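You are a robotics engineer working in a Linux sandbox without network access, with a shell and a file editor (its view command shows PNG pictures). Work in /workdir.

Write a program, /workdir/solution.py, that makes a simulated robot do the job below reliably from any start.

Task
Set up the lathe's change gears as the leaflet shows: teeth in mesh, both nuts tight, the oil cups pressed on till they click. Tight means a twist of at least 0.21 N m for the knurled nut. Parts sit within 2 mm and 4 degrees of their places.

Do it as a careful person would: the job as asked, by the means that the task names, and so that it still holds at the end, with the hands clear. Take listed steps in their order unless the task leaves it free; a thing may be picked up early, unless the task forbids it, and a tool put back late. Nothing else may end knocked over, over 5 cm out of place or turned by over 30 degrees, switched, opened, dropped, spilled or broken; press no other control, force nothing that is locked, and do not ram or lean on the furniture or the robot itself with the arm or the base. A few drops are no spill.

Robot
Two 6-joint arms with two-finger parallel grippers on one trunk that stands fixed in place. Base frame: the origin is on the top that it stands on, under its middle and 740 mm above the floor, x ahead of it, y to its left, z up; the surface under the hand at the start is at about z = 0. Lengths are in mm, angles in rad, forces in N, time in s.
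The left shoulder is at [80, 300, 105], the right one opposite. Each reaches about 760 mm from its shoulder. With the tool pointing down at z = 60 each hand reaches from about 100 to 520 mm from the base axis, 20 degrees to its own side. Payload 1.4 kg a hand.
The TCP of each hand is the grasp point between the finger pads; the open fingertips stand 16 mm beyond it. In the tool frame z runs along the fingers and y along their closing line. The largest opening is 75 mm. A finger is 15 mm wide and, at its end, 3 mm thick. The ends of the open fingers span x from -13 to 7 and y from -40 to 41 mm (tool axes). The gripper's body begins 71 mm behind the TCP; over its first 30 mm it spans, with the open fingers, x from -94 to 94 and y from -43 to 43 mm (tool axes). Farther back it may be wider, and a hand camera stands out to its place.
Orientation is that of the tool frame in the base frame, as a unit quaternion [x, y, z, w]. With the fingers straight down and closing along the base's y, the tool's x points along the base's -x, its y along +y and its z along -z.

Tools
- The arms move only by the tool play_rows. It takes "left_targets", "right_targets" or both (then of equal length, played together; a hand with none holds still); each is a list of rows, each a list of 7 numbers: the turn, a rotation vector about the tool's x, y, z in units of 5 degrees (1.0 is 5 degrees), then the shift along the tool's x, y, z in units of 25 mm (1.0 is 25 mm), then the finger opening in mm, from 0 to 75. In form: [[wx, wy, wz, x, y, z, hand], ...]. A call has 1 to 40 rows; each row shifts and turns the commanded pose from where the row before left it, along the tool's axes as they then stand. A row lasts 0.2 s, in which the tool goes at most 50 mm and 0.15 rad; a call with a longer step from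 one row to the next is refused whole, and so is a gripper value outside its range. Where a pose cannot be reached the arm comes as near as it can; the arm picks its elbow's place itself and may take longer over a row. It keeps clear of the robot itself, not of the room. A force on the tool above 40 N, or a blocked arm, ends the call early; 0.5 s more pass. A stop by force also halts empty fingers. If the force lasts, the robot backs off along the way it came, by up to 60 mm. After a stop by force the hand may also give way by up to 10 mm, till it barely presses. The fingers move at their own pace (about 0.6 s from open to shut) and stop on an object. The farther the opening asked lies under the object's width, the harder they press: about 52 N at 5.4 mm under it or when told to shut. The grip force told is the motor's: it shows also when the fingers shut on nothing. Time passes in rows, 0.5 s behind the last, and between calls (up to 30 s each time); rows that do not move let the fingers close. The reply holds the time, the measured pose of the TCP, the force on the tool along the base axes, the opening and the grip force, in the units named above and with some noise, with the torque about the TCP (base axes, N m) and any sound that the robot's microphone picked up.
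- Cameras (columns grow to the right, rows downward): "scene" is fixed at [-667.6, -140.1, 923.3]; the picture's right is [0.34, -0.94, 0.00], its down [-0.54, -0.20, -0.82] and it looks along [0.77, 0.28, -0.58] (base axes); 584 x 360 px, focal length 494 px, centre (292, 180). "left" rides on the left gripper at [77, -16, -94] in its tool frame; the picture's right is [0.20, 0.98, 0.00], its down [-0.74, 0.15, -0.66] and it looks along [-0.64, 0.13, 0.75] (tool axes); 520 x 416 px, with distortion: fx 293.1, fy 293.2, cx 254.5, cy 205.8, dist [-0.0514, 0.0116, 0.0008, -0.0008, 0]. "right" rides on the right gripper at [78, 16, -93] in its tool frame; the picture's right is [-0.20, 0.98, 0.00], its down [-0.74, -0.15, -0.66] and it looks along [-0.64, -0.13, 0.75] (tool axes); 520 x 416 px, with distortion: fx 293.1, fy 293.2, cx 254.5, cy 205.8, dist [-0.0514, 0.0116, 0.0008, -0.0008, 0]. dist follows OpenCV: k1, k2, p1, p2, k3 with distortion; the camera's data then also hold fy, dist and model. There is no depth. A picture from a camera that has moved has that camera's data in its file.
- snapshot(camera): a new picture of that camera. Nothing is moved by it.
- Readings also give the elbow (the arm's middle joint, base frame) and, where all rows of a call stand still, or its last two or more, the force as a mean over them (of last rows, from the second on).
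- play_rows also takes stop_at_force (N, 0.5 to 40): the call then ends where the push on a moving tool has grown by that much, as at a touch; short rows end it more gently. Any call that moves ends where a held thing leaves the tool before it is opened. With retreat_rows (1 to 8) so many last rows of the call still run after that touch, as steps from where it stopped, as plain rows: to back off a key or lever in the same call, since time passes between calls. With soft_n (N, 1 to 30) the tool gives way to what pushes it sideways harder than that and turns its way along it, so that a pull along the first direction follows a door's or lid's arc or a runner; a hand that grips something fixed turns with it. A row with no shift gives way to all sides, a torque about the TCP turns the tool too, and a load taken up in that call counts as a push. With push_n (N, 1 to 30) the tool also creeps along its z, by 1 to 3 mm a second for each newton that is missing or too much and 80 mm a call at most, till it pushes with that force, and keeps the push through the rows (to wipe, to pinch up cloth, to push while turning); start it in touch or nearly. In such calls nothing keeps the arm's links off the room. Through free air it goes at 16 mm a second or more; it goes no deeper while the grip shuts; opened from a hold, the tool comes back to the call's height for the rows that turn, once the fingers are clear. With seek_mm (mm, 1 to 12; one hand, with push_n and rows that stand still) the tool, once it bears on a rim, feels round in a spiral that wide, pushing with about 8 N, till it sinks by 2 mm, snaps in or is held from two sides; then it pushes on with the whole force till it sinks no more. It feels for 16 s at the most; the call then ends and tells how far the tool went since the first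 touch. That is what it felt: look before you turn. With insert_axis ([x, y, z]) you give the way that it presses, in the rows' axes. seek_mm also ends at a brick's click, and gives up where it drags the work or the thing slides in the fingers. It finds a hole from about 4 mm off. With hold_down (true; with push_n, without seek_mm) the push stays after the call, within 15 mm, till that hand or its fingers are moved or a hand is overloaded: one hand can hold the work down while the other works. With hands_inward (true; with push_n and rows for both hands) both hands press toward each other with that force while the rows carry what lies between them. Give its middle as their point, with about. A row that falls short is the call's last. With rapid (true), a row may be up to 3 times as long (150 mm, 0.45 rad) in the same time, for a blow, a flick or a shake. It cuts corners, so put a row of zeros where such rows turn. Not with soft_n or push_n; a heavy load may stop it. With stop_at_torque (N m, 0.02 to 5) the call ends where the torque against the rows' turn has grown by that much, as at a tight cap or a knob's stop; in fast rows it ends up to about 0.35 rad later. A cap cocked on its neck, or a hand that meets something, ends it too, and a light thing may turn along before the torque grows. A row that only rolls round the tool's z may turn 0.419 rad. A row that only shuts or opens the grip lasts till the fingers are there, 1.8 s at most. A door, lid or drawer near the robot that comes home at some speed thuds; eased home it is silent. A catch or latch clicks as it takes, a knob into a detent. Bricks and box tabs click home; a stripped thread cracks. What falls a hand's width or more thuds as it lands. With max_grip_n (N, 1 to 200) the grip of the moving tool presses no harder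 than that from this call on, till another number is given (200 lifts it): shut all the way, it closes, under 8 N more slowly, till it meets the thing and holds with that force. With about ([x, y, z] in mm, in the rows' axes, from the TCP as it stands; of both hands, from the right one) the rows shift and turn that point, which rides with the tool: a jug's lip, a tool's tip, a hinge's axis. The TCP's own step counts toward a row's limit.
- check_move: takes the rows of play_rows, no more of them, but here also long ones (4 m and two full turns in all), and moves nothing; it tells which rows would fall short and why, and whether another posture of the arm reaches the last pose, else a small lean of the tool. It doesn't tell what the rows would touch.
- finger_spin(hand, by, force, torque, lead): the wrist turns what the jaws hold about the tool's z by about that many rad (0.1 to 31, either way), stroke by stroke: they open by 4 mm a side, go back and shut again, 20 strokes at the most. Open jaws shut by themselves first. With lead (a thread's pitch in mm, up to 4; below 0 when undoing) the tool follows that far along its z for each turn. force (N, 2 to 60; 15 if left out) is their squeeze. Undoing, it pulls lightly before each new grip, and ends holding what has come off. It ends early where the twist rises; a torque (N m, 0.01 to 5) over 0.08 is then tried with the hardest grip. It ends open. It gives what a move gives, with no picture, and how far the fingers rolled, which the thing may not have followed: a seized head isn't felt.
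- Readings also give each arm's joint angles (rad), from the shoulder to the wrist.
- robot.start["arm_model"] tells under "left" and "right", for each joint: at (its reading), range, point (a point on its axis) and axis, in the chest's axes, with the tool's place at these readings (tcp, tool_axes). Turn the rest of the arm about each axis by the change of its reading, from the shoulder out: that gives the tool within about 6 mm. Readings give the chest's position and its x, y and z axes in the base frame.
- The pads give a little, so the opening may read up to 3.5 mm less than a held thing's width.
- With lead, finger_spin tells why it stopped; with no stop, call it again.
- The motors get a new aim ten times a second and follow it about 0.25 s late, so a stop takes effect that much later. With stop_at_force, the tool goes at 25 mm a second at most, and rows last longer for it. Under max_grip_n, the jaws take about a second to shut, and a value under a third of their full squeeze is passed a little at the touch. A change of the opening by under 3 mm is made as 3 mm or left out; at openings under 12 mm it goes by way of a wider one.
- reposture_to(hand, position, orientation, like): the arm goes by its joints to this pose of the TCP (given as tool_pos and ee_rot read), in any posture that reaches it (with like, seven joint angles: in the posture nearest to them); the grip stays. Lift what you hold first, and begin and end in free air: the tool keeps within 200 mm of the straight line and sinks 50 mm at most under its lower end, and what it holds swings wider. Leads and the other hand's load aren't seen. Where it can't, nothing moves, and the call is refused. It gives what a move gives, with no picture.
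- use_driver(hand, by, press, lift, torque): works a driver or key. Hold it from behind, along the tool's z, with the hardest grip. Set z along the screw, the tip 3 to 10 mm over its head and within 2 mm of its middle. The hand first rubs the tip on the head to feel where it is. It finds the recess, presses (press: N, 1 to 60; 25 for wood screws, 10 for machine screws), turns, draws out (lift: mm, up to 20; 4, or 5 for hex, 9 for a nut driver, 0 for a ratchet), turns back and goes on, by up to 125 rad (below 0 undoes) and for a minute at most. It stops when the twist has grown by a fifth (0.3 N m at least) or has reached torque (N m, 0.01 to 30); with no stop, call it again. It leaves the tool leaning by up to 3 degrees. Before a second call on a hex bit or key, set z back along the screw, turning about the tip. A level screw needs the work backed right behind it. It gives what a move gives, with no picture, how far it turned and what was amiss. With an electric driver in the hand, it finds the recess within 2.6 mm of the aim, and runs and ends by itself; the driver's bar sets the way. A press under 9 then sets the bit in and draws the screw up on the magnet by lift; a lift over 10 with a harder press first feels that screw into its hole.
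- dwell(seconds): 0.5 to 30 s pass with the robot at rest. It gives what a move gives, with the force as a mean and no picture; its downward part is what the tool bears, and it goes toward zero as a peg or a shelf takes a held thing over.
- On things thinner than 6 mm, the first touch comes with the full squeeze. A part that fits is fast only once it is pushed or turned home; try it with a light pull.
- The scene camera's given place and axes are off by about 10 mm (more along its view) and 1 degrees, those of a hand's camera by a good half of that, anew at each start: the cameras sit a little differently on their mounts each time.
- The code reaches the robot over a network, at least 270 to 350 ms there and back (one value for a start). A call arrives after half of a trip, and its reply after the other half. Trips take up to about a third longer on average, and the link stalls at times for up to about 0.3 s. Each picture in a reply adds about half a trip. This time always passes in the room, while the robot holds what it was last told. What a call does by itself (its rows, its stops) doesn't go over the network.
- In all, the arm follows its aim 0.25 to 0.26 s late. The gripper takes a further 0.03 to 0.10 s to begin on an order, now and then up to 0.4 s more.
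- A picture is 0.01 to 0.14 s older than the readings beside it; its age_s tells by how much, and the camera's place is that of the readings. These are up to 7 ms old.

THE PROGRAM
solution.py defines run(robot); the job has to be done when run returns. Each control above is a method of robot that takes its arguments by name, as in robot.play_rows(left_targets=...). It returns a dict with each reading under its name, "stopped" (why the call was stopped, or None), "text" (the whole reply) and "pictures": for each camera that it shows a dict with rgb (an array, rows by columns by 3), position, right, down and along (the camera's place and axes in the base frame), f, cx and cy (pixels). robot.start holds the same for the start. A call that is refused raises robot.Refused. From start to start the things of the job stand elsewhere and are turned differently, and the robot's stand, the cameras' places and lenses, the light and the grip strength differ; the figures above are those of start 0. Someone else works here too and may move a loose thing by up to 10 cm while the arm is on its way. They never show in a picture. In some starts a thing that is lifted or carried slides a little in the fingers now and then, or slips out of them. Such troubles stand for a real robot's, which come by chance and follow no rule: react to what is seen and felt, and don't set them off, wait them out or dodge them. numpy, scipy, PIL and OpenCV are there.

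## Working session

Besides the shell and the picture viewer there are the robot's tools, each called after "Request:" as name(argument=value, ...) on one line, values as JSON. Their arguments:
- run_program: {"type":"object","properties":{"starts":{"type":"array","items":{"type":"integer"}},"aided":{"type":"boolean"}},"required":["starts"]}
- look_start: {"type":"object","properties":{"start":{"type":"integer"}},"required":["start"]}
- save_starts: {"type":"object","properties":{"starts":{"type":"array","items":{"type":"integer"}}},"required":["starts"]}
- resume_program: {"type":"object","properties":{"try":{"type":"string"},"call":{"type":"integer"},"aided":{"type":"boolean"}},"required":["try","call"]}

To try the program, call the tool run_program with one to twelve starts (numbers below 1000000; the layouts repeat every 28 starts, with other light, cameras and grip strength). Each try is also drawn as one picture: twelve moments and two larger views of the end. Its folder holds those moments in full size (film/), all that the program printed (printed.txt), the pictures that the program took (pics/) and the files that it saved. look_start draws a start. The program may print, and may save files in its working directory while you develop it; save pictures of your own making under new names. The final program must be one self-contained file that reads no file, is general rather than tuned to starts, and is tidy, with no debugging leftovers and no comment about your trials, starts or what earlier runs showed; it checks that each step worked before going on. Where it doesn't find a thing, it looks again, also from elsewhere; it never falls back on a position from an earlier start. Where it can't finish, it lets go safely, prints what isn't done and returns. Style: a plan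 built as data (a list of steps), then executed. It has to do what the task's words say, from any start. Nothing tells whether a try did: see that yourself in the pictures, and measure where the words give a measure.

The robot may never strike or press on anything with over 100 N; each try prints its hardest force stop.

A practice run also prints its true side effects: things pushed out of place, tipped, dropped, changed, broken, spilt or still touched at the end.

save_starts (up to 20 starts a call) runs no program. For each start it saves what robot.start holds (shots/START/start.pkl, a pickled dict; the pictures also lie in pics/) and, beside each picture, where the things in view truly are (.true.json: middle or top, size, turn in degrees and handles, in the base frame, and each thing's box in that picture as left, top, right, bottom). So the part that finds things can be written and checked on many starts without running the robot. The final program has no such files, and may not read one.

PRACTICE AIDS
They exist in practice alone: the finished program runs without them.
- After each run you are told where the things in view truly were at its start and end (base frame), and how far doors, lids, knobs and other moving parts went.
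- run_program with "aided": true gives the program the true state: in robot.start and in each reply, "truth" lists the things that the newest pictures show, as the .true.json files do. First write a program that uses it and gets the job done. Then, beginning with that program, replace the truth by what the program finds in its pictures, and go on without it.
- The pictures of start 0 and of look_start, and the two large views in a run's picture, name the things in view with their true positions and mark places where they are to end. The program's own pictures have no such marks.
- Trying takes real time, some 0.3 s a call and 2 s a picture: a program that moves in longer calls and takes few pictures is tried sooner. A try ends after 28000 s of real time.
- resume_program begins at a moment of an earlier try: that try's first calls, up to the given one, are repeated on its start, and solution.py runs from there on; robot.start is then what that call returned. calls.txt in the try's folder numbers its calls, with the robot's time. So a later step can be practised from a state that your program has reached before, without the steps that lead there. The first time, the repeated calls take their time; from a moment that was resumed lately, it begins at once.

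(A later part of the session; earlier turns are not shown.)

```bash
cd /workdir && cat src/11_fitting.py
```

```text
# ---------------------------------------------------------------- putting a part on its stud

class Stuck(Failure):
    """A part goes no farther down its stud."""


def agreed_height(views):
    """Of the heights that some views suggest with their qualities, the one that the best two support most."""
    def support(height):
        votes = [max((each for each in view if abs(each[1] - height) < 1.8), default=(0, height)) for view in views]
        return tuple(np.mean(sorted(votes)[-2:], axis=0))
    return max((support(height) for view in views for _, height in view), default=(0, 0))


class Fitting:
    """One step of the plan: a part's way from the table to its seat. Heights are those of its underside."""

    HOVER = 117.0
    BUSHING_TOP = 69.5
    SHOULDER, THREAD_TOP, PITCH = 89.6, 91.0, 1.5
    SINK = 0.12         # mm by which the readings sink for each newton of push
    HARDEST = 26.0      # N
    TIGHT = 0.36        # N m as read: what is asked, the wrist's friction and a margin

    def __init__(self, bench, step):
        self.bench, self.arm, self.step, self.kind, self.seat = bench, bench.main, step, step.kind, step.seat
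        self.entry = self.BUSHING_TOP if self.kind.rounds[-1][4] > 8 else TIPS["A" if self.kind is BAR else step.stud]
        self.yaw, self.aside = 0.0, np.zeros(2)
        self.found, self.fast = None, False     # where it was last seen, from the foot of the stud; tight or clicked
        self.tolerance, self.extra_twist = 2.2 if self.kind is CUP else 1.3, 0.06
        self.arm.clicks = 0

    # ---- poses

    @property
    def axis(self):
        return self.bench.plate.frame @ upright(STUDS[self.step.stud], 0)

    @property
    def place(self):
        """The part in the hand, from the foot of the stud."""
        return inverse(self.axis) @ self.arm.tool @ self.arm.in_hand

    @property
    def height(self):
        return self.place[2, 3] + self.SINK * self.arm.push

    def tool_for(self, height, turned=0.0, aside=(0, 0)):
        return self.axis @ upright(*(self.aside + aside), height, self.yaw + turned) @ inverse(self.arm.in_hand)

    def yaws(self, in_hand):
        """The part's turns on the stud at which the hand has room from above it down to its seat."""
        arm, router = self.arm, Router(self.bench, self.arm, alone=True)
        ahead = arm.bearing(self.axis[:3, 3]) - heading_of(self.axis @ inverse(in_hand))
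        for yaw in sorted((0, np.pi), key=lambda each: abs(wrap(each - ahead))) if self.kind.slab else ahead + np.array(TURNS):
            stations = [arm.within_reach(self.axis @ upright(0, 0, height, yaw) @ inverse(in_hand), 0.06)
                        for height in (self.HOVER, (self.HOVER + self.seat) / 2, self.seat)]
            if all(q is not None and router.clearance(q, self.kind.grip[0] + 14, loaded=False) > 0.5 for q in stations):
                yield yaw

    def suits(self, in_hand):
        """Whether the part can be fitted as it sits in the hand."""
        return not by_ends(in_hand) and -0.1 < tilt_in(in_hand) < 0.53 and any(True for _ in self.yaws(in_hand))

    def arc(self, sense, height, gap, roll):
        """The hand's way round the stud as far as it can go, in steps of roll (rad)."""
        router, tools = Router(self.bench, self.arm), []
        while len(tools) * roll < 4.2:
            tool = self.tool_for(height, sense * roll * (len(tools) + 1))
            q = self.arm.within_reach(tool, 0.1)
            if q is None or router.clearance(q, gap, loaded=False) < 0:
                break
            tools.append(tool)
        return tools

    # ---- getting the part onto the stud

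    def line_up(self):
        """Carries the part over the stud and measures both there."""
        bench, arm, self.aside, self.fast = self.bench, self.arm, np.zeros(2), False
        take_turn(bench, arm)
        asides = [(0, across) for across in ((0, 40, -40) if self.kind.slab else (0,))]
        for self.yaw, aside in itertools.islice(itertools.product(self.yaws(arm.in_hand), asides), 6):
            if not Router(bench, arm).travel([self.tool_for(self.HOVER, aside=aside)], margin=0):
                continue
            check_hold(arm)
            picture = bench.look(arm)
            slid = bench.measure_held(arm, picture)
            if slid is not None and slid > 4.5 and self.kind.height > 10:
                set_down(bench, arm)
                raise Failure(f"the {self.kind.name} slid in the fingers")
            if slid is not None and (bench.measure_plate(arm, picture) or bench.recognise_plate(arm, picture)):
                if np.linalg.norm(self.place[:2, 3] - aside) < 15 and arm.within_reach(self.tool_for(self.seat)) is not None:
                    break
        else:
            raise Failure(f"the {self.kind.name} could not be lined up with the stud")
        if any(aside):
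            arm.go(arm.line(self.tool_for(self.HOVER)), pace=15)
        if self.entry == self.BUSHING_TOP:
            tip = TIPS[self.step.stud]
            arm.settle(self.tool_for(tip + 6), 1.5, 3.0)
            self.descend(tip - 9, push=0, pace=8)
            if self.height > tip - 3:
                raise Failure(f"the {self.kind.name} caught on the tip of the stud")
            arm.go(arm.line(self.tool_for(self.entry + 7)), pace=10)
        arm.settle(self.tool_for(self.entry + 4.5), 0.9, 3.0)

    def move(self, tools, push, pace=5.0, **options):
        """Takes the hand through some poses while the part bears on the stud."""
        self.arm.go([self.arm.reach(tool) for tool in tools], pace=pace, push=push, free=False, **options)
        check_hold(self.arm)

    def descend(self, height, push, pace=5.0):
        self.move([self.tool_for(height)], push, pace)

    def stir(self, force, push):
        """Presses the part round in a circle, and rocks it about the stud's axis, while pushing it down."""
        arm, height, rock, tools = self.arm, self.height - 1, 0.015 if self.kind.slab else 0.07, []
        for angle in np.arange(1, 13) * np.pi / 6:
            q = arm.reach(self.tool_for(height, rock * np.sin(2 * angle)))
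            tools.append(arm.tool_at(q + arm.give(q, force * direction(angle))))
        self.move(tools + [self.tool_for(height)], push, pace=20)

    def aim_anew(self, number):
        """Lifts the part off the stud's rim and holds it over the next point of a spiral."""
        self.aside = 0.9 * np.sqrt(number) * direction(2.4 * number)[:2]
        self.descend(self.height + 4, push=0)
        self.arm.settle(self.tool_for(self.entry + 3.5), 0.7, 2.5)

    def turn_teeth(self, number):
        """Lifts a gear off its neighbour's teeth and turns it by a part of a tooth."""
        shares = wrap(0.38 * np.array([number - 1, number]), 1.0)
        height, turned = self.seat + 15, (shares[1] - shares[0]) * 2 * np.pi / self.kind.teeth
        self.move([self.tool_for(height), self.tool_for(height, turned)], push=0)
        self.yaw += turned

    def lower(self, goal, meshing=False, hardest=HARDEST, patience=9):
        """Slides the part down to a height, pushing harder where it is snug and working it past what it catches on."""
        push, lowest, caught_at, catches = 0.0, self.height, np.inf, 0
        while self.height > goal + 1.5:
            entering = self.height > self.entry - 3
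            aim = self.height - 7 if entering else max(self.height - 16 + push / 3, goal - 3)
            self.descend(aim, push, 2.5 if entering else 5.0)
            if np.linalg.norm(self.place[:2, 3]) > 7:
                raise Failure(f"the {self.kind.name} went beside the stud")
            height, on_rim = self.height, self.height > self.entry - 3
            on_teeth = meshing and 6 < height - self.seat < 12.5
            snug = self.entry == self.BUSHING_TOP and not on_rim and not on_teeth
            push = float(np.clip(push + (0.4 if snug else 0.17) * (height - aim), 0, 3 if on_rim else hardest))
            stalled, lowest = height > lowest - 1.2, min(height, lowest)
            if stalled and height < goal + 3:
                break
            if stalled:
                caught_at, catches = (height, 1) if height < caught_at - 3 else (caught_at, catches + 1)
                if catches > patience:
                    raise Stuck(f"the {self.kind.name} sticks {height - goal:.0f} mm above its seat")
                if on_teeth:
                    self.turn_teeth(catches)
                elif on_rim and catches % 2 == 0:
                    self.aim_anew(catches // 2 - 1)
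                elif not snug:
                    self.stir(1 + catches / (8 if on_rim else 3), push=3)

    # ---- the ways of bringing a part home

    def slide_on(self, meshing=False):
        self.lower(self.seat, meshing)
        self.descend(self.height - 4, min(self.arm.push + 6, self.HARDEST + 2))

    def thread_on(self):
        """Brings a washer over the shoulder of the thread and down till the fingertips, which stand out below it, touch."""
        self.lower(self.seat + 5.5)
        self.descend(self.seat, push=2)

    def ease_on(self):
        """Shuffles the bar over the shoulders of the threads; pushed against one, it would turn in the fingers."""
        self.lower(self.SHOULDER + 2.5)
        height = self.SHOULDER - 4
        for number in range(9):
            if self.height < height + 2:
                break
            strokes = [(0.014 * (k % 3 - 1), (2 + number / 3) * direction(2.6 * k + number)[:2]) for k in range(5) if number]
            self.move([self.tool_for(height, *stroke) for stroke in strokes] + [self.tool_for(height)], push=0, pace=2.5)
        try:
            self.lower(self.seat, hardest=10, patience=5)
        except Stuck:
            self.arm.go(self.arm.line(self.tool_for(self.HOVER)), pace=5, free=False)
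            set_down(self.bench, self.arm)
            raise
        self.descend(self.height - 4, push=6)

    def mesh_in(self):
        self.slide_on(meshing=True)

    def drop_on_dogs(self):
        """Turns the gear until the pockets under it fall over the dogs of the gear below."""
        self.lower(self.seat + 4)
        self.descend(self.seat - 1, push=2)
        riding, roll = self.height, 0.08
        for sense in (-1, 1):
            tools = self.arc(sense, self.seat - 1, self.kind.grip[0] + 14, roll)
            while tools and self.height > max(riding - 2.6, self.seat + 1):
                self.move(tools[:10], push=2, pace=15)
                self.yaw, tools = self.yaw + sense * roll * len(tools[:10]), tools[10:]
        self.descend(self.height - 3, push=6)

    def screw_on(self):
        """Runs the nut down its thread stroke by stroke, and tightens it."""
        arm, roll, gap = self.arm, 0.13, self.kind.grip[0] + 15
        self.lower(self.THREAD_TOP)
        height = min(self.height, self.THREAD_TOP)
        for _ in range(25):
            began = self.yaw
            if not self.tighten(height) and not self.run_down(height, gap, roll):
                self.tighten(height)
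            if self.fast:
                return
            height = max(height - self.PITCH * ((began - self.yaw + 0.5) % (2 * np.pi) - 0.5) / (2 * np.pi), self.seat)
            arm.release(gap)
            tools = self.arc(1, height + 0.5, gap, roll)
            self.move(tools or [self.tool_for(height)], push=0, pace=20, then_open=0)
            self.yaw += roll * len(tools)
        raise Failure("the nut does not come tight")

    def run_down(self, height, gap, roll):
        """Turns the nut as far as the hand can go; tells whether it ran freely all the way."""
        try:
            self.move(self.arc(-1, height - 1, gap, roll) or [self.tool_for(height)], push=2, pace=20, stop_at_torque=0.18)
            return True
        except Stopped as stop:
            if "torque" not in str(stop):
                raise
            return False
        finally:
            self.yaw = yaw_of(self.place)

    def tighten(self, height):
        """Turns the nut a little; if it resists, on by small steps and with a harder grip. Tells whether it resisted."""
        resists = False
        for grip in (25, 25, 35, 35, 50, 50, 50, 50):
            tools = self.arc(-1, height - 0.5, self.kind.grip[0], 0.05)[:3 if resists else 4]
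            if len(tools) < 3:
                break
            self.move(tools, push=1.5, pace=7, max_grip_n=grip)
            self.yaw, twist = yaw_of(self.place), self.arm.reply[self.arm.side + "_torque"][2]
            resists, self.fast = resists or twist > 0.2, twist > self.TIGHT + self.extra_twist
            if self.fast or not resists:
                break
        self.extra_twist = max(self.extra_twist - 0.02 * resists, 0)    # the pads may slip before they give that much
        return resists

    def snap_on(self):
        """Presses the cup harder and harder until it clicks: in the grip, and then on its top."""
        arm = self.arm
        self.lower(self.seat + 1)
        touch = arm.reach(self.tool_for(self.height - 2))
        for push in (8, 14, 19, 23, 27):
            if not arm.clicks and self.height > self.seat - 2:
                arm.lean(touch, push)
        if not arm.clicks:
            axes = hand_axes(heading_of(arm.tool), TILTS[0])
            top = pose(apply(self.axis, UP * (self.seat + self.kind.height)) - axes @ (4, 0, 16), axes)
            let_go(arm, self.kind)
            arm.play([], then_open=0)
            arm.settle(shifted(top, UP * 7), 1.2, 2.5)
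            arm.go([arm.reach(top)], pace=2.5, push=2, free=False)
            for push in (10, 18, 25, 30, 35):
                if not arm.clicks:
                    arm.lean(arm.reach(top), push)
        self.fast = arm.clicks > 0

    # ---- checking, and trying again

    def inspect(self, brought_home):
        """Looks how the part sits on the stud: from several sides, unless it was brought home and seems to be there."""
        bench, arm, top = self.bench, self.arm, apply(self.axis, UP * (self.seat + self.kind.height))
        heights = np.arange(self.seat - 2.5, self.entry + 3, 2.5)
        ledges = (self.entry - 8, self.entry - 2) if self.entry == self.BUSHING_TOP else (self.SHOULDER,)
        upright_views, askew, support = [], [], 0
        for turned in (0, 0.7, -0.7):
            poses = views(arm, top, max(140 - top[2], 55), turns=(turned, turned / 2))
            if not turned and self.at_stud or Router(bench, arm).travel(poses):
                picture = bench.look(arm)
                bench.measure_plate(arm, picture)
                upright_views.append(bench.heights_on_stud(picture, self.kind, self.axis, heights))
                support, height = agreed_height(upright_views)
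                self.found = upright(0, 0, height) if support > 0.45 else None
                if brought_home and self.home and support > 0.52 or len(upright_views) > 1 and support > 0.62:
                    return
                if self.kind not in (BAR, CUP):
                    askew.append(bench.leaning_on_stud(picture, self.kind, self.axis, ledges))
        quality, place = max(askew, key=lambda each: each[0], default=(0, None))
        if quality > max(0.68, support + 0.08):
            self.found = place

    @property
    def at_stud(self):
        return np.linalg.norm((self.arm.tool - self.axis)[:2, 3]) < 60

    @property
    def home(self):
        return self.found is not None and not leans(self.found) and self.found[2, 3] < self.seat + self.tolerance

    def take_again(self):
        """Takes hold of the part where it sits on the stud, and sets it straight."""
        bench, arm = self.bench, self.arm
        thing, router = Thing(bench.belief, self.kind, self.axis @ self.found), Router(bench, arm)
        for _, grasp in grasps(bench, arm, thing, self.suits, least=0)[:12]:
            if router.travel([grasp.hover(thing.frame)], 0, grasp.opening):
                break
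        else:
            raise Failure(f"there is no clear way to the {self.kind.name} on its stud")
        take_hold(arm, thing, grasp)
        self.yaw, self.aside = yaw_of(self.place), np.zeros(2)
        if leans(self.found):
            self.descend(self.height + 2, push=0)

    def withdraw(self, brought_home=False):
        """Leaves the part if it is on the stud and brings the hands up; then looks at the stud if it may be there."""
        bench, main, at_stud = self.bench, self.arm, self.at_stud
        for arm in bench.arms:
            if arm.held and not arm.holds:
                bench.lose(arm.held.kind, arm.tool[:3, 3])
                arm.held = None
            threaded = arm is main and np.linalg.norm(self.place[:2, 3]) < 8 and self.height < self.entry - 3
            if arm.held and not threaded:
                self.found = None
                lift(arm, max(self.HOVER - self.height, 5) if arm is main and at_stud else 15)
            elif arm.tool[2, 3] < 150 or arm.held:
                let_go(arm, self.kind)
        if not main.held and (at_stud or self.found is not None or not bench.candidates(self.kind)):
            lift(main, max(140 - main.tool[2, 3], 1))
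            take_turn(bench, main)
            self.inspect(brought_home)
            if self.found is None and at_stud:
                bench.lose(self.kind, self.axis[:3, 3])

    def attempt(self, afresh):
        """One try at bringing the part home, from wherever it is; afresh, with a new grip even if it is in the hand."""
        bench, arm = self.bench, self.arm
        for each in bench.arms:
            usable = each is arm and each.held and each.held.kind is self.kind and self.suits(arm.in_hand)
            if each.held and (afresh or not usable):
                set_down(bench, each)
        if self.found is not None:
            self.take_again()
        else:
            if not arm.held:
                fetch(bench, self.kind, self.suits)
            self.line_up()
        self.step.way(self)

    def carry_out(self):
        bench = self.bench
        for number in range(10):
            try:
                self.attempt(afresh=number % 2 == 0)
                brought_home = True
            except Failure as trouble:
                print(f"Trouble with the {self.kind.name}: {trouble}.")
                bench.toppled.add(self.kind)
                brought_home = False
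            with contextlib.suppress(Failure):
                self.withdraw(brought_home)
            if self.home and (self.fast or self.kind not in (NUT, CUP)):
                bench.fitted.append((self.kind, upright(STUDS[self.step.stud], 0, self.seat)))
                bench.wanted.remove(self.kind)
                bench.last_known = None
                return
            self.tolerance += 0.3 * (self.found is not None and self.tolerance < 1.8)
        raise Failure(f"the {self.kind.name} could not be fitted on stud {self.step.stud}")
```

```bash
cd /workdir && cat src/06_arm.py && cat src/12_plan.py && cat lg.sh
```

```text
# ---------------------------------------------------------------- one arm

class Failure(Exception):
    """A step did not work."""


class Stopped(Failure):
    """The robot ended a move early."""


class Arm:
    """An arm with its camera: where it truly is, and how to move it there."""

    FRICTION = np.array([0.0035, 0.0035, 0.0035, 0.0105, 0.008, 0.0075])        # rad, without load
    TRAIL = np.array([0, 0, 0, 0.6, 0.6, 0.6])      # rows by which a joint is slower than the first three
    FINEST = np.array([0.001, 0.0015, 0.002, 0.002, 0.002, 0.004])
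    PLAY = (0.002, 0.0025, 0.0025, 0.003, 0.003, 0.003)
    STIFFNESS = np.array([85, 85, 85, 42, 13, 15])      # N m / rad

    def __init__(self, robot, side, belief):
        self.robot, self.side, self.belief = robot, side, belief
        self.chain = Chain(robot.start["arm_model"][side], np.array(robot.start["chest position"]))
        self.offsets, self.play_slot = belief.add([0.015] * 3 + [0.05] * 3), belief.add(self.PLAY)
        self.sag, self.load_sag = belief.add([0.003, 0.005, 0.02, 0.02]), belief.add([0.003, 0.004, 0.01, 0.01])
        self.stand, self.wrist = belief.add([0.015] * 3 + [12] * 3), belief.add([0.04] * 3 + [4] * 3)
        self.held, self.in_hand, self.width = None, np.eye(4), 0.0
        # Whatever the joints' errors, the readings place the hand about right in the middle of its reach.
        middle = pose(self.chain.base * [1, 1, 0] + (330, 0, 60), hand_axes(0, 0))
        self.q = self.chain.joints(middle)
        belief.learn(self.slopes(middle[:3, 3])[3:], np.zeros((3, 3)), np.eye(3) / 4 ** 2, np.zeros(3))
        self.read(robot.start)
        self.command, self.push, self.opening = self.q.copy(), 0.0, min(self.gap, 75.0)
        self.told_mount = inverse(self.chain.forward(self.q)) @ camera_of(robot.start["pictures"][side])
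        self.mount, self.practised, self.resting, self.clicks = self.told_mount, False, False, 0
        self.rest_bearing, self.rest_height = self.bearing(self.tool[:3, 3]), max(self.tool[2, 3], 160)

    def read(self, reply):
        told = pose(reply[self.side + "_tool_pos"], Rotation.from_quat(reply[self.side + "_ee_rot"]).as_matrix())
        q = self.chain.joints(told)
        self.q = np.array(reply[self.side + "_joint angles"])[Chain.MOVING] if q is None else q
        self.gap, self.reply = reply[self.side + "_finger_gap"], reply

    # ---- where it truly is

    def torques(self, q):
        """What the arm's own weight and its load put on joints two to five (N m)."""
        tool, points, axes = self.chain.links(q)
        middles = np.array([points[1] + points[2], points[2] + points[3], 2 * points[4], points[5] + tool[:3, 3]]) / 2
        levers = np.cross(np.vstack([middles, tool[:3, 3]])[None] - points[1:5, None], UP * -0.0098)
        moments = np.einsum("jmk,jk->jm", levers, axes[1:5])
        carried = np.array([[1, 1, 0.5, 0.8], [0, 1, 0.5, 0.8], [0, 0, 0.5, 0.8], [0, 0, 0, 0.8]])
        return (moments[:, :4] * carried).sum(1), moments[:, 4] * (self.held.kind.mass if self.held else 0)

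    def bend(self, q):
        mean, (own, load) = self.belief.mean, self.torques(q)
        return mean[self.offsets] + np.r_[0, mean[self.sag] * own + mean[self.load_sag] * load, 0]

    def footing(self):
        foot = pose(self.chain.base)
        return twisted(foot, self.belief.mean[self.stand]) @ inverse(foot)

    def tool_at(self, q):
        return self.footing() @ twisted(self.chain.forward(q + self.bend(q)), self.belief.mean[self.wrist])

    @property
    def tool(self):
        return self.tool_at(self.q + self.belief.mean[self.play_slot])

    def joints_for(self, tool):
        """The readings at which the fingers truly stand at this pose; None if out of reach."""
        flange = inverse(self.footing()) @ tool @ inverse(twisted(np.eye(4), self.belief.mean[self.wrist]))
        bent = self.chain.joints(flange)
        return None if bent is None else bent - self.bend(bent - self.belief.mean[self.offsets])

    def slopes(self, origin):
        """How the hand's pose, taken about a point, changes with each number of the belief."""
        def screws(axes, points):
            return np.vstack([axes.T, np.cross(axes, origin - points).T])

        def body(frame):
            return np.hstack([screws(frame[:3, :3].T, frame[:3, 3]), np.vstack([np.zeros((3, 3)), frame[:3, :3]])])
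        _, points, axes = self.chain.links(self.q + self.bend(self.q))
        joints, (own, load) = screws(axes, points), self.torques(self.q)
        slopes = np.zeros((6, len(self.belief.mean)))
        slopes[:, self.offsets] = slopes[:, self.play_slot] = joints
        slopes[:, self.sag], slopes[:, self.load_sag] = joints[:, 1:5] * own, joints[:, 1:5] * load
        slopes[:, self.stand], slopes[:, self.wrist] = body(pose(self.chain.base)), body(self.tool)
        return slopes

    def balls(self, q, gap, loaded=True):
        """The hand, what it holds and the forearm, at these readings."""
        tool, points, axes = self.chain.links(q + self.bend(q))
        footing = self.footing()
        tool, points = footing @ twisted(tool, self.belief.mean[self.wrist]), apply(footing, points)
        parts = [placed(tool, hand_balls(gap, np.sign(self.mount[1, 3]))), balls_along(points[2], points[3], 45),
                 np.r_[points[4], 50][None]]
        if self.held and loaded:
            parts.append(placed(tool @ self.in_hand, thing_balls(self.held.kind)))
        return np.vstack(parts)

    def blocks(self):
        """The whole arm as it stands, as something to keep away from."""
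        tool, points, _ = self.chain.links(self.q)
        rods = [(points[1], points[2], 45), (points[2], points[3], 45), (points[4], apply(tool, (-44, 0, -60)), 60),
                apply(tool, [(-20, 0, -70), (0, 0, 5)]).tolist() + [45], apply(tool, [(0, 0, -120), (85, 0, -105)]).tolist() + [40]]
        return [rod(*each) for each in rods]

    def bearing(self, point):
        """The direction in which a point lies from the arm's base."""
        return np.arctan2(point[1] - self.chain.base[1], point[0] - self.chain.base[0])

    def distance(self, point):
        return np.linalg.norm(point[:2] - self.chain.base[:2])

    # ---- its camera

    def find_mount(self, data):
        """Learns from the fingers in a picture how the camera sits; tells whether they showed well."""
        mount, quality = find_mount(Picture(data, self.told_mount), self.gap)
        if quality > 0.5:
            self.mount = mount
        return quality > 0.5

    def snapshot(self):
        data = self.robot.snapshot(camera=self.side)["pictures"][self.side]
        q = self.chain.joints(camera_of(data) @ inverse(self.told_mount))
        self.q = self.q if q is None else q
        return data

    def develop(self, data):
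        picture = Picture(data, self.tool @ self.mount)
        mask_hand(picture, self.tool, self.gap)
        return picture

    # ---- moving

    def row(self, twist):
        return [float(value) for value in np.r_[twist[:3] / np.radians(5), twist[3:] / 25, self.opening]]

    def play(self, path, then_open=None, **options):
        """Commands a row for each set of joint angles, more where one is too far, and then an opening."""
        self.resting = False
        path = [self.command] + [q for start, end in zip([self.command, *path], path)
                                 for q in self.steps(start, end, 48, 0.147)]
        rows = [self.row(twist_between(self.chain.forward(a), self.chain.forward(b))) for a, b in zip(path, path[1:])]
        if then_open is not None:
            self.opening = float(np.clip(then_open, 0, 75))
            rows, path = rows + [self.row(np.zeros(6))], path + path[-1:]
        for first in range(0, len(rows), 40):
            try:
                self.read(self.robot.play_rows(**{self.side + "_targets": rows[first:first + 40]}, **options))
            except self.robot.Refused as refusal:
                raise Failure(f"a move was refused: {refusal}") from refusal
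            self.belief.forget(self.play_slot, self.PLAY)
            self.command = np.array(path[:first + 41][-1])
            self.clicks += len(re.findall("heard.*(snap|click)", self.reply["text"]))
            if self.reply["stopped"]:
                self.command, self.push = self.q.copy(), 0.0
                raise Stopped(self.reply["stopped"])

    def give(self, q, force):
        """How far the soft joints must be sent beyond q to press with a force (N, base axes)."""
        tool, points, axes = self.chain.links(q)
        return np.cross(axes, tool[:3, 3] - points) @ force / 1000 / self.STIFFNESS

    def bearing_down(self, q, push):
        """The same for carrying the load and pushing down."""
        return self.give(q, UP * ((9.8 * self.held.kind.mass if self.held else 0.0) - push))

    def dead_band(self, q):
        """By how much friction keeps each joint behind its command."""
        return self.FRICTION + 0.0022 * np.r_[0, np.abs(sum(self.torques(q))[:2]), 0, 0, 0]

    def steps(self, start, end, pace, swing):
        """Rows' worth of joint angles from one set to another, each at most pace mm and swing rad."""
        tools = [self.chain.forward(q) for q in np.linspace(start, end, 5)]
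        twists = np.array([twist_between(a, b) for a, b in zip(tools, tools[1:])]) * 4
        count = int(np.linalg.norm(twists.reshape(-1, 2, 3) / [[swing], [pace]], axis=2).max()) + 1
        return list(np.linspace(start, end, count + 1)[1:])

    def go(self, stations, pace=30.0, push=0.0, free=True, **options):
        """Moves through sets of joint angles, leading each joint by its friction; free tells that nothing is touched."""
        lead, aims, exact = np.zeros(6), [], pace < 25
        for start, end in zip([self.q, *stations], stations):
            lead = np.where(np.abs(end - start) > self.FINEST, np.sign(end - start), lead)
            path = self.steps(start, end, pace, min(0.14, pace / 120))
            beyond = lead * self.dead_band(end) + self.bearing_down(end, push)
            aims += [q + beyond + self.TRAIL * (path[0] - start) * exact for q in path]
        self.push = push
        self.play(aims + [stations[-1] + beyond], **options)
        if free and not self.held_back(stations[-1]):
            self.track_command(stations[-1] - self.q, lead, exact)

    def held_back(self, goal):
        """Whether something that the hand touches keeps it from these joint angles."""
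        shortfall = (self.chain.forward(goal) - self.chain.forward(self.q))[:3, 3]
        return np.linalg.norm(shortfall) > 5 and unit(shortfall) @ self.reply[self.side + "_wrist_force"] < -12

    def lean(self, q, push):
        """Presses down with a force (N) on what the hand touches at these joint angles."""
        self.push = push
        self.play([q + self.bearing_down(q, push)] * 2)

    def track_command(self, shortfall, lead, exact):
        """What friction does not explain of a shortfall shows that the command is not where it was thought to be."""
        doubt = (np.where(lead, 0.35, 1.3) * self.dead_band(self.q) + 0.003) * (1 if exact else 2.5)
        self.command -= shortfall - np.clip(shortfall, -doubt, doubt) * (1 - 0.3 * np.abs(lead) * exact)

    def within_reach(self, tool, margin=0.03):
        """The readings for a pose, or None if it is too near the arm's limits."""
        q = self.joints_for(tool)
        return q if self.chain.margin(q) >= margin else None

    def reach(self, tool):
        q = self.within_reach(tool, 0.0)
        if q is None:
            raise Failure(f"the {self.side} hand cannot reach {np.round(tool[:3, 3])}")
        return q

    def line(self, end, start=None):
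        """Joint angles along a straight line of the hand."""
        start = self.tool if start is None else start
        twist = nudge_between(start, end)
        count = int(max(np.linalg.norm(twist[3:]) / 25, np.linalg.norm(twist[:3]) / 0.2)) + 1
        return [self.reach(nudged(start, twist * (k + 1) / count)) for k in range(count)]

    def settle(self, tool, within, height_within):
        """Nudges the hand until it stands at a pose, urging on the joints that stick."""
        urge, near = np.zeros(6), self.distance(tool[:3, 3]) < 520     # farther out, a short move says too little of the command
        for attempt in range(5):
            miss = nudge_between(self.tool_at(self.q), tool) * [30, 30, 15, 1, 1, within / height_within]
            if np.linalg.norm(miss) < within * (1 + 0.15 * attempt):
                break
            before, goal = self.q, self.reach(tool)
            self.go([goal + urge], pace=6.0, free=near)
            stuck = (np.abs(self.q - before) < 0.3 * np.abs(goal - before)) & (np.abs(goal - self.q) > self.FINEST)
            urge = stuck * (urge + (0.1 * self.dead_band(goal) + 0.001) * np.sign(goal - before))

    @property
    def holds(self):
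        """Whether the fingers are shut on something as wide as what they went for."""
        return self.opening == 0 and -4 < self.gap - self.width < 2.5

    def release(self, opening):
        """Stops pushing and opens the fingers."""
        self.push = 0.0
        self.play([self.q], then_open=opening)


# ---------------------------------------------------------------- the plan

@dataclass(frozen=True)
class Step:
    kind: Kind
    stud: str
    seat: float         # the height of the part's underside when it is home
    way: object = Fitting.slide_on


PLAN = [
    Step(BUSHING, "A", 18.5), Step(BUSHING, "B", 18.5), Step(BUSHING, "C", 18.5),
    Step(STEEL, "A", 21.7), Step(IRON, "B", 21.7, Fitting.mesh_in), Step(SPACER, "C", 21.7),
    Step(SPACER, "A", 45.4), Step(BRASS, "B", 45.4, Fitting.drop_on_dogs), Step(FIBER, "C", 45.4, Fitting.mesh_in),
    Step(BAR, "B", 70.0, Fitting.ease_on),
    Step(WASHER, "A", 78.0, Fitting.thread_on), Step(WASHER, "C", 78.0, Fitting.thread_on),
    Step(NUT, "A", 82.0, Fitting.screw_on), Step(NUT, "C", 82.0, Fitting.screw_on),
    Step(CUP, "A", 97.2, Fitting.snap_on), Step(CUP, "B", 83.0, Fitting.snap_on), Step(CUP, "C", 97.2, Fitting.snap_on),
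]


def clear_hands(bench):
    """Sets down whatever is still held and draws both arms back."""
    for arm in bench.arms:
        with contextlib.suppress(Failure):
            if arm.held:
                set_down(bench, arm)
        with contextlib.suppress(Failure):
            rest(bench, arm)


def run(robot):
    bench, to_do = Bench(robot, [step.kind for step in PLAN]), list(PLAN)
    try:
        survey(bench)
        while to_do:
            Fitting(bench, to_do[0]).carry_out()
            to_do.pop(0)
    except Exception as trouble:    # whatever it is, the hands are cleared before the end
        print(f"Giving up: {trouble}.")
    clear_hands(bench)
    print("Not done: " + ", ".join(f"{step.kind.name} on {step.stud}" for step in to_do) if to_do else "All done.")
#!/bin/bash
# lg.sh run from to [all]
if [ -z "$4" ]; then F='  \. \|travel ->\|  lift\|search\|fit gear plate\|review ->'; else F='XXXX'; fi
awk -v a=$2 -v b=$3 '$1>=a && $1<=b' runs/$1/log.txt | grep -v "$F" | sed -E 's/^ *([0-9]+) +[0-9.]+ +/\1 /; s/ +/ /g; s/\[ /[/g' | cut -c1-${W:-140}
```

```bash
cd /workdir && ls runs | tail -15 && grep -n "Trouble\|STEP\|step" runs/053_start61/log.txt | cut -c1-120 | head -30; W=170 ./lg.sh 053_start61 375 402 a | head -80
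```

```text
051_start1
051_start2
051_start23
053_start10
053_start17
053_start21
053_start23
053_start27
053_start58
053_start61
053_start62
053_start63
053_start67
053_start68
053_start75
1085: 399  834.4  PRINT Trouble with the knurled nut: the knurled nut slipped out of the fingers.
1270: 496 1167.8  PRINT Trouble with the knurled nut: the knurled nut slipped out of the fingers.
375 . 29 {'then_open': 0} l [434.6 239.2 112.7] h1.81 t-0.21 gap 30.4 F[-2.6 -0.1 -0.1] tz 0.05 
375 tighten 
376 . 6 {'max_grip_n': 25} l [434. 238.3 112.8] h1.60 t-0.22 gap 30.4 F[5.6 -2.4 2.8] tz 0.09 
376 tighten -> False h 93.6 xy [0.1 0.7] lean 0.9 yaw -1.48 push 1.5
377 . 27 {'stop_at_torque': 0.18} l [434.9 242.2 110.9] h-1.81 t-0.23 gap 30.4 F[-5.8 1.8 -0.2] tz 0.01 
378 . 1 {'then_open': 46.2} l [435.1 242.2 111.7] h-1.80 t-0.24 gap 46.4 F[-1. 0.4 -1.9] tz -0.01 
379 . 29 {'then_open': 0} l [434.4 240.2 112.9] h1.85 t-0.22 gap 30.4 F[-4.2 0.8 -0.5] tz 0.05 
379 tighten 
380 . 6 {'max_grip_n': 25} l [434. 239.2 113. ] h1.64 t-0.22 gap 30.4 F[5.8 -1.3 2.3] tz 0.02 
380 tighten -> False h 93.9 xy [-0.5 -0.1] lean 0.7 yaw -1.43 push 1.5
381 . 28 {'stop_at_torque': 0.18} l [434.7 241.7 111.3] h-1.89 t-0.24 gap 30.4 F[-5.7 0.4 -0.4] tz 0.02 
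382 . 1 {'then_open': 46.2} l [434.8 242.1 111.8] h-1.88 t-0.24 gap 46.4 F[-0.6 0.1 -0.8] tz 0.02 
383 . 30 {'then_open': 0} l [434.1 240. 112.7] h1.90 t-0.22 gap 30.8 F[-4.2 0.7 -0.5] tz -0.02 
383 tighten 
384 . 6 {'max_grip_n': 25} l [434.4 238.6 112.6] h1.69 t-0.22 gap 30.4 F[6.5 -1.4 3.8] tz 0.00 
384 tighten -> False h 93.4 xy [-0.2 0.6] lean 0.8 yaw -1.38 push 1.5
385 . 28 {'stop_at_torque': 0.18} l [434.9 242.2 110.8] h-1.84 t-0.23 gap 30.4 F[-5.7 0.5 0.9] tz -0.02 
386 . 1 {'then_open': 46.2} l [435.2 242.5 111.4] h-1.84 t-0.24 gap 46.4 F[2. 0.3 -0.2] tz 0.01 
387 . 30 {'then_open': 0} l [434.5 240.1 113.7] h1.95 t-0.22 gap 30.8 F[-4.2 0.8 -0.3] tz 0.00 
387 tighten 
388 . 6 {'max_grip_n': 25} l [434.1 239.5 113.8] h1.74 t-0.22 gap 30.8 F[6. -0.6 4.3] tz 0.08 
388 tighten -> False h 94.7 xy [-0.6 -0.4] lean 0.9 yaw -1.33 push 1.5
389 . 29 {'stop_at_torque': 0.18} l [434.6 241.9 111.3] h-1.92 t-0.23 gap 30.3 F[-5.9 2.2 -0.3] tz 0.03 
390 . 1 {'then_open': 46.2} l [433.8 241.8 112.4] h-1.91 t-0.24 gap 46.4 F[-0.1 0.6 -2. ] tz -0.01 
391 . 30 {'then_open': 0} l [434.5 240.1 113.9] h1.87 t-0.22 gap 30.8 F[-3.5 0.1 0.5] tz 0.04 
391 tighten 
392 . 6 {'max_grip_n': 25} l [434.1 238.5 114. ] h1.66 t-0.22 gap 30.4 F[5.9 -0.6 4. ] tz 0.04 
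392 tighten -> False h 94.9 xy [0.1 0.5] lean 0.8 yaw -1.41 push 1.5
393 . 28 {'stop_at_torque': 0.18} l [435.2 242.3 111.8] h-1.87 t-0.23 gap 30.3 F[-3.9 1.8 0. ] tz 0.04 
394 . 1 {'then_open': 46.2} l [433.5 243.3 112.7] h-1.86 t-0.24 gap 46.4 F[-1.2 0.3 -1.9] tz 0.03 
395 . 30 {'then_open': 0} l [434.3 238.8 113.7] h1.92 t-0.21 gap 30.1 F[-5.9 0.5 0.2] tz 0.03 
395 tighten 
396 . 6 {'max_grip_n': 25} l [434.3 238.5 114. ] h1.71 t-0.21 gap 30.1 F[4.5 -1.4 2.7] tz 0.05 
396 tighten -> False h 94.8 xy [0. 0.6] lean 0.9 yaw -1.36 push 1.5
397 . 29 {'stop_at_torque': 0.18} l [435.2 242.9 112. ] h-1.95 t-0.22 gap 30.3 F[-6.9 1.3 -0.5] tz -0.02 
398 . 1 {'then_open': 46.2} l [433.5 243.9 112.7] h-1.95 t-0.23 gap 46.4 F[-1.6 -0.9 -2.3] tz 0.04 
399 . 31 {'then_open': 0} l [434.7 239.4 115.8] h1.97 t-0.21 gap 6.6 F[-4.6 0.8 -0.3] tz 0.03 
399 PRINT Trouble with the knurled nut: the knurled nut slipped out of the fingers.
399 let_go 
400 . 1 {'then_open': 45.2} l [432.4 239.9 116.5] h1.97 t-0.21 gap 45.6 F[-2.5 0.1 -2.5] tz -0.01 
400 lift 
400 lift 
401 . 2 l [430.6 240.2 128.8] h1.97 t-0.21 gap 45.6 F[-4.4 0.9 -2.4] tz 0.02 
401 inspect 
402 look 64
402 fit gear plate q 0.62 n 91 [383.3 191.9 -0.4] lean 0.2
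402 fit gear plate q 0.64 n 91 [383.4 191.9 -0.4] lean 0.2
402 heights_on_stud -> 0.76@84.2 0.76@84.1 0.55@85.4 0.45@89.2
402 fit knurled nut q 0.75 n 63 [434.1 240.2 84.6] lean 3.7
402 leaning_on_stud -> 0.75 [0. 0. 84.9] lean 0
```

```bash
cd /workdir && cat dev/t4.py dev/cfg.py dev/common.py | head -170
```

```text
import os,sys,traceback
RESUME=None;MODES={}
def which(robot):
    for n in MODES:
        st=pickle.load(open(f'/workdir/shots/{n}/start.pkl','rb'))
        if all(np.allclose(st[k],robot.start[k],atol=.35) for k in('left_tool_pos','right_tool_pos')): return n
LOGF=open('log.txt','w');RECF=open('recs.pkl','wb');SPY=[None];BENCH=[None];RECS=[];DEPTH=[0]
def now(): 
    return SPY[0].log[-1][2].get('time',0) if SPY[0].log else 0
def log(*a):
    print(f'{SPY[0].n:4d} {now():6.1f}','  '*DEPTH[0],*a,file=LOGF,flush=True)
def truth():
    for e in SPY[0].log[::-1]:
        if e[2].get('truth'): return e[2]['truth']
    return []
def near_truth(kind,frame):
    c=apply(frame,UP*kind.height/2);T=[t for t in truth() if NAMES.get(t['name']) is kind]
    if not T: return ''
    t=min(T,key=lambda t:np.linalg.norm(np.array(t['centre'])-c));return f"err {c-np.array(t['centre'])}"+(f" T{t['tilt']}" if t.get('tilt',0)>3 else '')
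def wrapf(owner,name,before=None,after=None,quiet=False):
    f=getattr(owner,name) if owner else globals()[name]
    @functools.wraps(f)
    def g(*a,**k):
        if not quiet: log(name,before(*a,**k) if before else '')
        DEPTH[0]+=not quiet
        try: r=f(*a,**k)
        except Failure as e: DEPTH[0]-=not quiet;log(name,'FAILS',e);raise
        DEPTH[0]-=not quiet
        if after: log(name,'->',after(r,*a,**k))
        return r
    if owner: setattr(owner,name,g)
    else: globals()[name]=g
    return g
def state(f): return f'[N{lean_of(f):.0f}]' if leans(f) else '' if stands(f) else f"[L{pointing(f):.1f}]" if lies(f) else '[V]'
def tilt_of(t): return np.arctan2(t[2,0],-t[2,2])
def armtext(a):
    t=a.tool;r=a.reply;return f"{a.side[0]} {t[:3,3]} h{wrap(heading_of(t)-a.bearing(t[:3,3])):.2f} t{tilt_of(t):.2f} gap {a.gap:.1f} F{np.array(r[a.side+'_wrist_force'])} tz {r[a.side+'_torque'][2]:.2f}"
def fittext(f):
    p=f.place;return f"h {f.height:.1f} xy {p[:2,3]} lean {lean_of(p):.1f} yaw {yaw_of(p):.2f} push {f.arm.push}"
def held_text(a): return f"in_hand {a.in_hand[:3,3]} tilt {np.arctan2(-a.in_hand[0,2],-a.in_hand[2,2]):.3f} side {a.in_hand[1,2]:.3f}"
def patch():
    play=Arm.play
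    def p(s,path,**k):
        try: play(s,path,**k)
        finally: log('.',len(path),k or '',armtext(s),s.reply['stopped'] or '',*[l for l in s.reply['text'].splitlines() if l.startswith('heard')])
    Arm.play=p
    look=Bench.look
    def l(s,arm):
        pic=look(s,arm);RECS.append(0);pickle.dump(dict(n=SPY[0].n,side=arm and arm.side,rgb=pic.rgb,camera=pic.camera.copy(),clear=np.packbits(pic.clear),wood=pic.wood,focal=pic.focal,centre=pic.centre,dist=pic.dist,truth=SPY[0].log[-1][2].get('truth'),bench=pickle.dumps(dump(s))),RECF);RECF.flush();log('look',len(RECS)-1);return pic
    Bench.look=l
    fb=fit_best
    def fit(pic,kind,*a,**k):
        r=fb(pic,kind,*a,**k);log('fit',kind.name,f'q {r.quality:.2f} n {r.count}',r.frame[:3,3],f'lean {lean_of(r.frame):.1f}');return r
    globals()['fit_best']=fit
    wrapf(Bench,'measure_part',after=lambda r,b,a,p,t:f"{r} {t.frame[:3,3]} {near_truth(t.kind,t.frame)}",quiet=True)
    wrapf(Bench,'measure_held',after=lambda r,b,a,p:f"{r and round(r,1)} {held_text(a)} {near_truth(a.held.kind,a.tool@a.in_hand)}",quiet=True)
    wrapf(Bench,'review',after=lambda r,b,p:' '.join(f"{t.kind.name[:4]}{state(t.frame)}({t.frame[0,3]:.0f},{t.frame[1,3]:.0f}){t.trust:.1f}" for t in r),quiet=True)
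    wrapf(Bench,'heights_on_stud',after=lambda r,*a:' '.join(f"{q:.2f}@{h:.1f}" for q,h in sorted(r)[::-1][:4]),quiet=True)
    wrapf(Bench,'leaning_on_stud',after=lambda r,*a:f"{r[0]:.2f} {r[1][:3,3]} lean {lean_of(r[1]):.0f}",quiet=True)
    wrapf(Arm,'settle',after=lambda r,a,t,*k:nudge_between(t,a.tool_at(a.q))[3:],quiet=True)
    wrapf(Router,'travel',after=lambda r,*a,**k:r,quiet=True)
    for n in('survey','find_plate','practise','rest','search','fetch','lift','let_go','clear_hands','make_room'): wrapf(None,n)
    wrapf(None,'set_down',after=lambda r,b,a:f"{state(b.loose[-1].frame)} {b.loose[-1].frame[:3,3]} {near_truth(b.loose[-1].kind,b.loose[-1].frame)}")
    wr=Bench.wrong_way_round
    def w(p,f): r=wr(p,f);log('wrong_way_round',r);return r
    Bench.wrong_way_round=staticmethod(w)
    wrapf(Fitting,'move',after=lambda r,f,t,*a,**k:f"{len(t)} {fittext(f)}",quiet=True) if 0 else None
    wrapf(None,'approach',after=lambda r,*a:f"{r[1].arm.side} tilt {r[1].tilt} spare {r[1].spare} {state(r[0].frame)} {'ENDS' if r[1].endwise else ''}")
    wrapf(None,'take_hold',after=lambda r,a,*k:held_text(a))
    for n in('descend','stir','aim_anew','turn_teeth'): wrapf(Fitting,n,after=lambda r,f,*a,**k:f"{np.round(a,1)} {k or ''} {fittext(f)}",quiet=True)
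    for n in('line_up','lower','tighten','take_again'): wrapf(Fitting,n,after=lambda r,f,*a,**k:f"{r} {fittext(f)}")
    wrapf(Fitting,'inspect',after=lambda r,f,*a:f"{None if f.found is None else (round(f.found[2,3],1),round(lean_of(f.found)))} seat {f.seat} {near_truth(f.kind,f.axis@upright(0,0,f.seat))}")
    co=Fitting.carry_out
    def c(f):
        pickle.dump(dump(f.bench),open(f'ck_{SPY[0].n}.pkl','wb'));log('=====',f.kind.name,f.step.stud,f'real {time.time()-T0:.0f} cpu {time.process_time():.0f}');co(f)
    Fitting.carry_out=c
    def pr(*a): log('PRINT',*a);__builtins__['print'](SPY[0].n,*a) if isinstance(__builtins__,dict) else __builtins__.print(SPY[0].n,*a)
    return pr
_print=print
def log(*a):
    _print(f'{SPY[0].n:4d} {now():6.1f}','  '*DEPTH[0],*a,file=LOGF,flush=True)
_run=run;T0=time.time()
def run(robot):
    global print,survey,Bench
    globals()['CAP']=DEVCAP
    SPY[0]=spy=Spy(robot,RESUME[1] if RESUME else 0);patch()
    def print(*a): log('PRINT',*a);_print(spy.n,*a)
    try:
        if RESUME:
            b=undump(pickle.load(open(f'/workdir/runs/{RESUME[0]}/ck_{RESUME[1]}.pkl','rb')),spy);to_do=PLAN[len(b.fitted):][:DEVSTEPS]
            try:
                for s in to_do: Fitting(b,s).carry_out()
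            except Failure as e: print('Giving up',e)
            clear_hands(b)
        elif which(robot) in MODES: MODES[which(robot)](spy)
        else:
            del PLAN[DEVSTEPS:];_run(spy)
    except SystemExit as e: print('exit',e)
    except Exception: print(traceback.format_exc())
    finally:
        log('end',f'real {time.time()-T0:.0f} cpu {time.process_time():.0f}');pickle.dump(spy.log,open('calls.pkl','wb'))
DEVCAP=1100;DEVSTEPS=17
import pickle,time
np.set_printoptions(suppress=True,precision=1,linewidth=200)
NAMES={'gear plate':PLATE,'flanged bushing':BUSHING,'small steel gear':STEEL,'large iron gear':IRON,'small brass gear':BRASS,'large fiber gear':FIBER,'spacer':SPACER,'tie bar':BAR,'thick washer':WASHER,'knurled nut':NUT,'oil cup':CUP}
def overlay(pic,items,sc=2,teeth=True,crop=None,text=''):
    im=cv2.resize(pic.rgb[:,:,::-1],None,fx=sc,fy=sc,interpolation=cv2.INTER_CUBIC)
    for kind,fr in items:
        P,D=outline(kind,apply(inverse(fr),pic.eye),teeth);P=apply(fr,P);ok=pic.shows(P)&~hides(kind,fr,P,pic.eye,-.1)
        for k2,f2 in items:
            if f2 is not fr: ok&=~hides(k2,f2,P,pic.eye,.3)
        for u in pic.project(P[ok]): cv2.circle(im,tuple(np.round((u+.5)*sc-.5).astype(int).tolist()),1,(0,255,0),-1)
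    if crop is not None:
        u=np.clip(np.round(pic.project(crop[0])[0]*sc).astype(int),crop[1],np.array(im.shape[1::-1])-crop[1]);im=im[u[1]-crop[1]:u[1]+crop[1],u[0]-crop[1]:u[0]+crop[1]]
    im=np.ascontiguousarray(im[::-1,::-1]);cv2.putText(im,text,(4,16),0,.5,(0,255,255),1);return im
def sheet(ims,path,cols):
    ims=list(ims)+[ims[0]*0]*(-len(ims)%cols);cv2.imwrite(path,np.vstack([np.hstack(ims[k:k+cols]) for k in range(0,len(ims),cols)]))
CAP=200
class Spy:
    def __init__(s,robot,n=0): s.r=robot;s.n=n;s.last=n+CAP;s.start=robot.start;s.Refused=robot.Refused;s.log=[]
    def __getattr__(s,name):
        def f(**k):
            if s.n>=s.last: raise SystemExit('call cap')
            s.n+=1;r=getattr(s.r,name)(**k)
            s.log.append((name,k,{a:({c:{x:y for x,y in p.items() if x!='rgb'} for c,p in b.items()} if a=='pictures' else b) for a,b in r.items()}));return r
        return f
def dump(o):
    def conv(x,seen):
        if id(x) in seen: return seen[id(x)]
        if isinstance(x,Spy): return ('@robot',)
        if isinstance(x,Kind): return ('@kind',x.name if x.name!='x' else 'oil cup')
        if type(x).__name__ in globals() and hasattr(x,'__dict__') and not isinstance(x,(Picture,Rotation)):
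            d={'@class':type(x).__name__};seen[id(x)]=d;d.update({k:conv(v,seen) for k,v in x.__dict__.items()});return d
        if isinstance(x,Picture): return None
        if isinstance(x,set): return {conv(v,seen) for v in x}
        if isinstance(x,list): return [conv(v,seen) for v in x]
        if isinstance(x,tuple): return tuple(conv(v,seen) for v in x)
        if isinstance(x,dict): return {k:conv(v,seen) for k,v in x.items() if k not in('pictures','arm_model')}
        return x
    return conv(o,{})
def undump(o,robot):
    KN={v.name:v for v in globals().values() if isinstance(v,Kind)}
    def conv(x,seen):
        if id(x) in seen: return seen[id(x)]
        if isinstance(x,tuple) and len(x) and isinstance(x[0],str) and x[0]=='@robot': return robot
        if isinstance(x,tuple) and len(x) and isinstance(x[0],str) and x[0]=='@kind': return KN[x[1]]
        if isinstance(x,dict) and '@class' in x:
            y=object.__new__(globals()[x['@class']]);seen[id(x)]=y;y.__dict__.update({k:conv(v,seen) for k,v in x.items() if k!='@class'});return y
        if isinstance(x,set): return {conv(v,seen) for v in x}
        if isinstance(x,list): return [conv(v,seen) for v in x]
        if isinstance(x,tuple): return tuple(conv(v,seen) for v in x)
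        if isinstance(x,dict): return {k:conv(v,seen) for k,v in x.items()}
        return x
    return conv(o,{})
def checkpoint(b,tag):
    pickle.dump(dump(b),open(f'ck_{b.robot.n}.pkl','wb'));print('== checkpoint',tag,b.robot.n)
def restore(robot,run,n):
    return undump(pickle.load(open(f'/workdir/runs/{run}/ck_{n}.pkl','rb')),Spy(robot,n))
```

```bash
cd /workdir && awk '$1>=340 && $1<=400' runs/053_start61/log.txt | grep "tighten ->\|lower ->\|then_open': 0" | sed -E 's/^ *([0-9]+) +[0-9.]+ +/\1 /; s/ +/ /g' | cut -c1-110; for s in 10 17 27 58 67; do echo $s; grep "tighten ->" runs/053_start$s/log.txt | sed -E 's/.* h ([0-9.]+) .*/\1/' | tr '\n' ' '; echo; done
```

```text
341 . 0 {'then_open': 0, 'max_grip_n': 200} l [345.2 -8.8 31.7] h-0.01 t-0.22 gap 24.4 F[-0.4 -1.7 4. ] tz 0.0
349 lower -> None h 84.4 xy [ 0.5 -1. ] lean 0.0 yaw 3.02 push 0.0
359 . 0 {'then_open': 0, 'max_grip_n': 200} l [286.5 -62.6 20.2] h-0.00 t-0.22 gap 30.3 F[ 0.1 0.5 -0.7] tz 0.
367 lower -> None h 91.2 xy [0.5 1. ] lean 0.6 yaw -3.06 push 0.0
368 tighten -> False h 90.5 xy [-0.1 0.4] lean 0.4 yaw 3.02 push 1.5
371 . 29 {'then_open': 0} l [434.8 239.4 113. ] h1.89 t-0.22 gap 30.4 F[-5.7 0.3 0.6] tz 0.04 
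372 tighten -> False h 94.0 xy [-0.2 0.6] lean 0.6 yaw -1.39 push 1.5
375 . 29 {'then_open': 0} l [434.6 239.2 112.7] h1.81 t-0.21 gap 30.4 F[-2.6 -0.1 -0.1] tz 0.05 
376 tighten -> False h 93.6 xy [0.1 0.7] lean 0.9 yaw -1.48 push 1.5
379 . 29 {'then_open': 0} l [434.4 240.2 112.9] h1.85 t-0.22 gap 30.4 F[-4.2 0.8 -0.5] tz 0.05 
380 tighten -> False h 93.9 xy [-0.5 -0.1] lean 0.7 yaw -1.43 push 1.5
383 . 30 {'then_open': 0} l [434.1 240. 112.7] h1.90 t-0.22 gap 30.8 F[-4.2 0.7 -0.5] tz -0.02 
384 tighten -> False h 93.4 xy [-0.2 0.6] lean 0.8 yaw -1.38 push 1.5
387 . 30 {'then_open': 0} l [434.5 240.1 113.7] h1.95 t-0.22 gap 30.8 F[-4.2 0.8 -0.3] tz 0.00 
388 tighten -> False h 94.7 xy [-0.6 -0.4] lean 0.9 yaw -1.33 push 1.5
391 . 30 {'then_open': 0} l [434.5 240.1 113.9] h1.87 t-0.22 gap 30.8 F[-3.5 0.1 0.5] tz 0.04 
392 tighten -> False h 94.9 xy [0.1 0.5] lean 0.8 yaw -1.41 push 1.5
395 . 30 {'then_open': 0} l [434.3 238.8 113.7] h1.92 t-0.21 gap 30.1 F[-5.9 0.5 0.2] tz 0.03 
396 tighten -> False h 94.8 xy [0. 0.6] lean 0.9 yaw -1.36 push 1.5
399 . 31 {'then_open': 0} l [434.7 239.4 115.8] h1.97 t-0.21 gap 6.6 F[-4.6 0.8 -0.3] tz 0.03 
10
92.3 93.0 92.1 91.0 89.5 88.6 87.5 86.5 86.0 84.1 82.7 82.2 80.7 91.2 91.6 90.6 89.5 89.2 88.2 86.4 85.1 84.6 83.2 82.6 81.6 82.1 83.0 82.2 
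17
90.0 92.7 91.6 91.1 90.1 89.8 87.3 87.2 85.9 84.0 84.7 82.5 89.6 91.4 89.4 90.5 88.2 87.6 84.8 85.6 84.4 83.4 83.7 82.5 
27
91.6 93.4 93.6 92.9 92.6 92.2 91.2 90.8 90.8 90.4 89.6 84.9 91.0 94.6 94.2 92.9 92.6 91.4 90.2 90.1 89.2 88.5 87.5 83.9 
58
92.6 92.8 92.9 91.4 90.6 90.4 89.3 88.6 88.4 87.5 86.9 85.8 85.3 84.8 84.4 92.1 92.0 90.7 90.5 89.5 89.1 88.3 87.3 87.6 86.6 86.0 85.8 84.3 
67
90.2 90.0 90.8 89.2 89.4 89.5 88.4 87.6 87.4 86.7 87.3 86.7 90.6 91.1 90.5 89.4 88.9 87.9 86.7 85.6 85.3 84.5 83.8 83.3 82.4 
```

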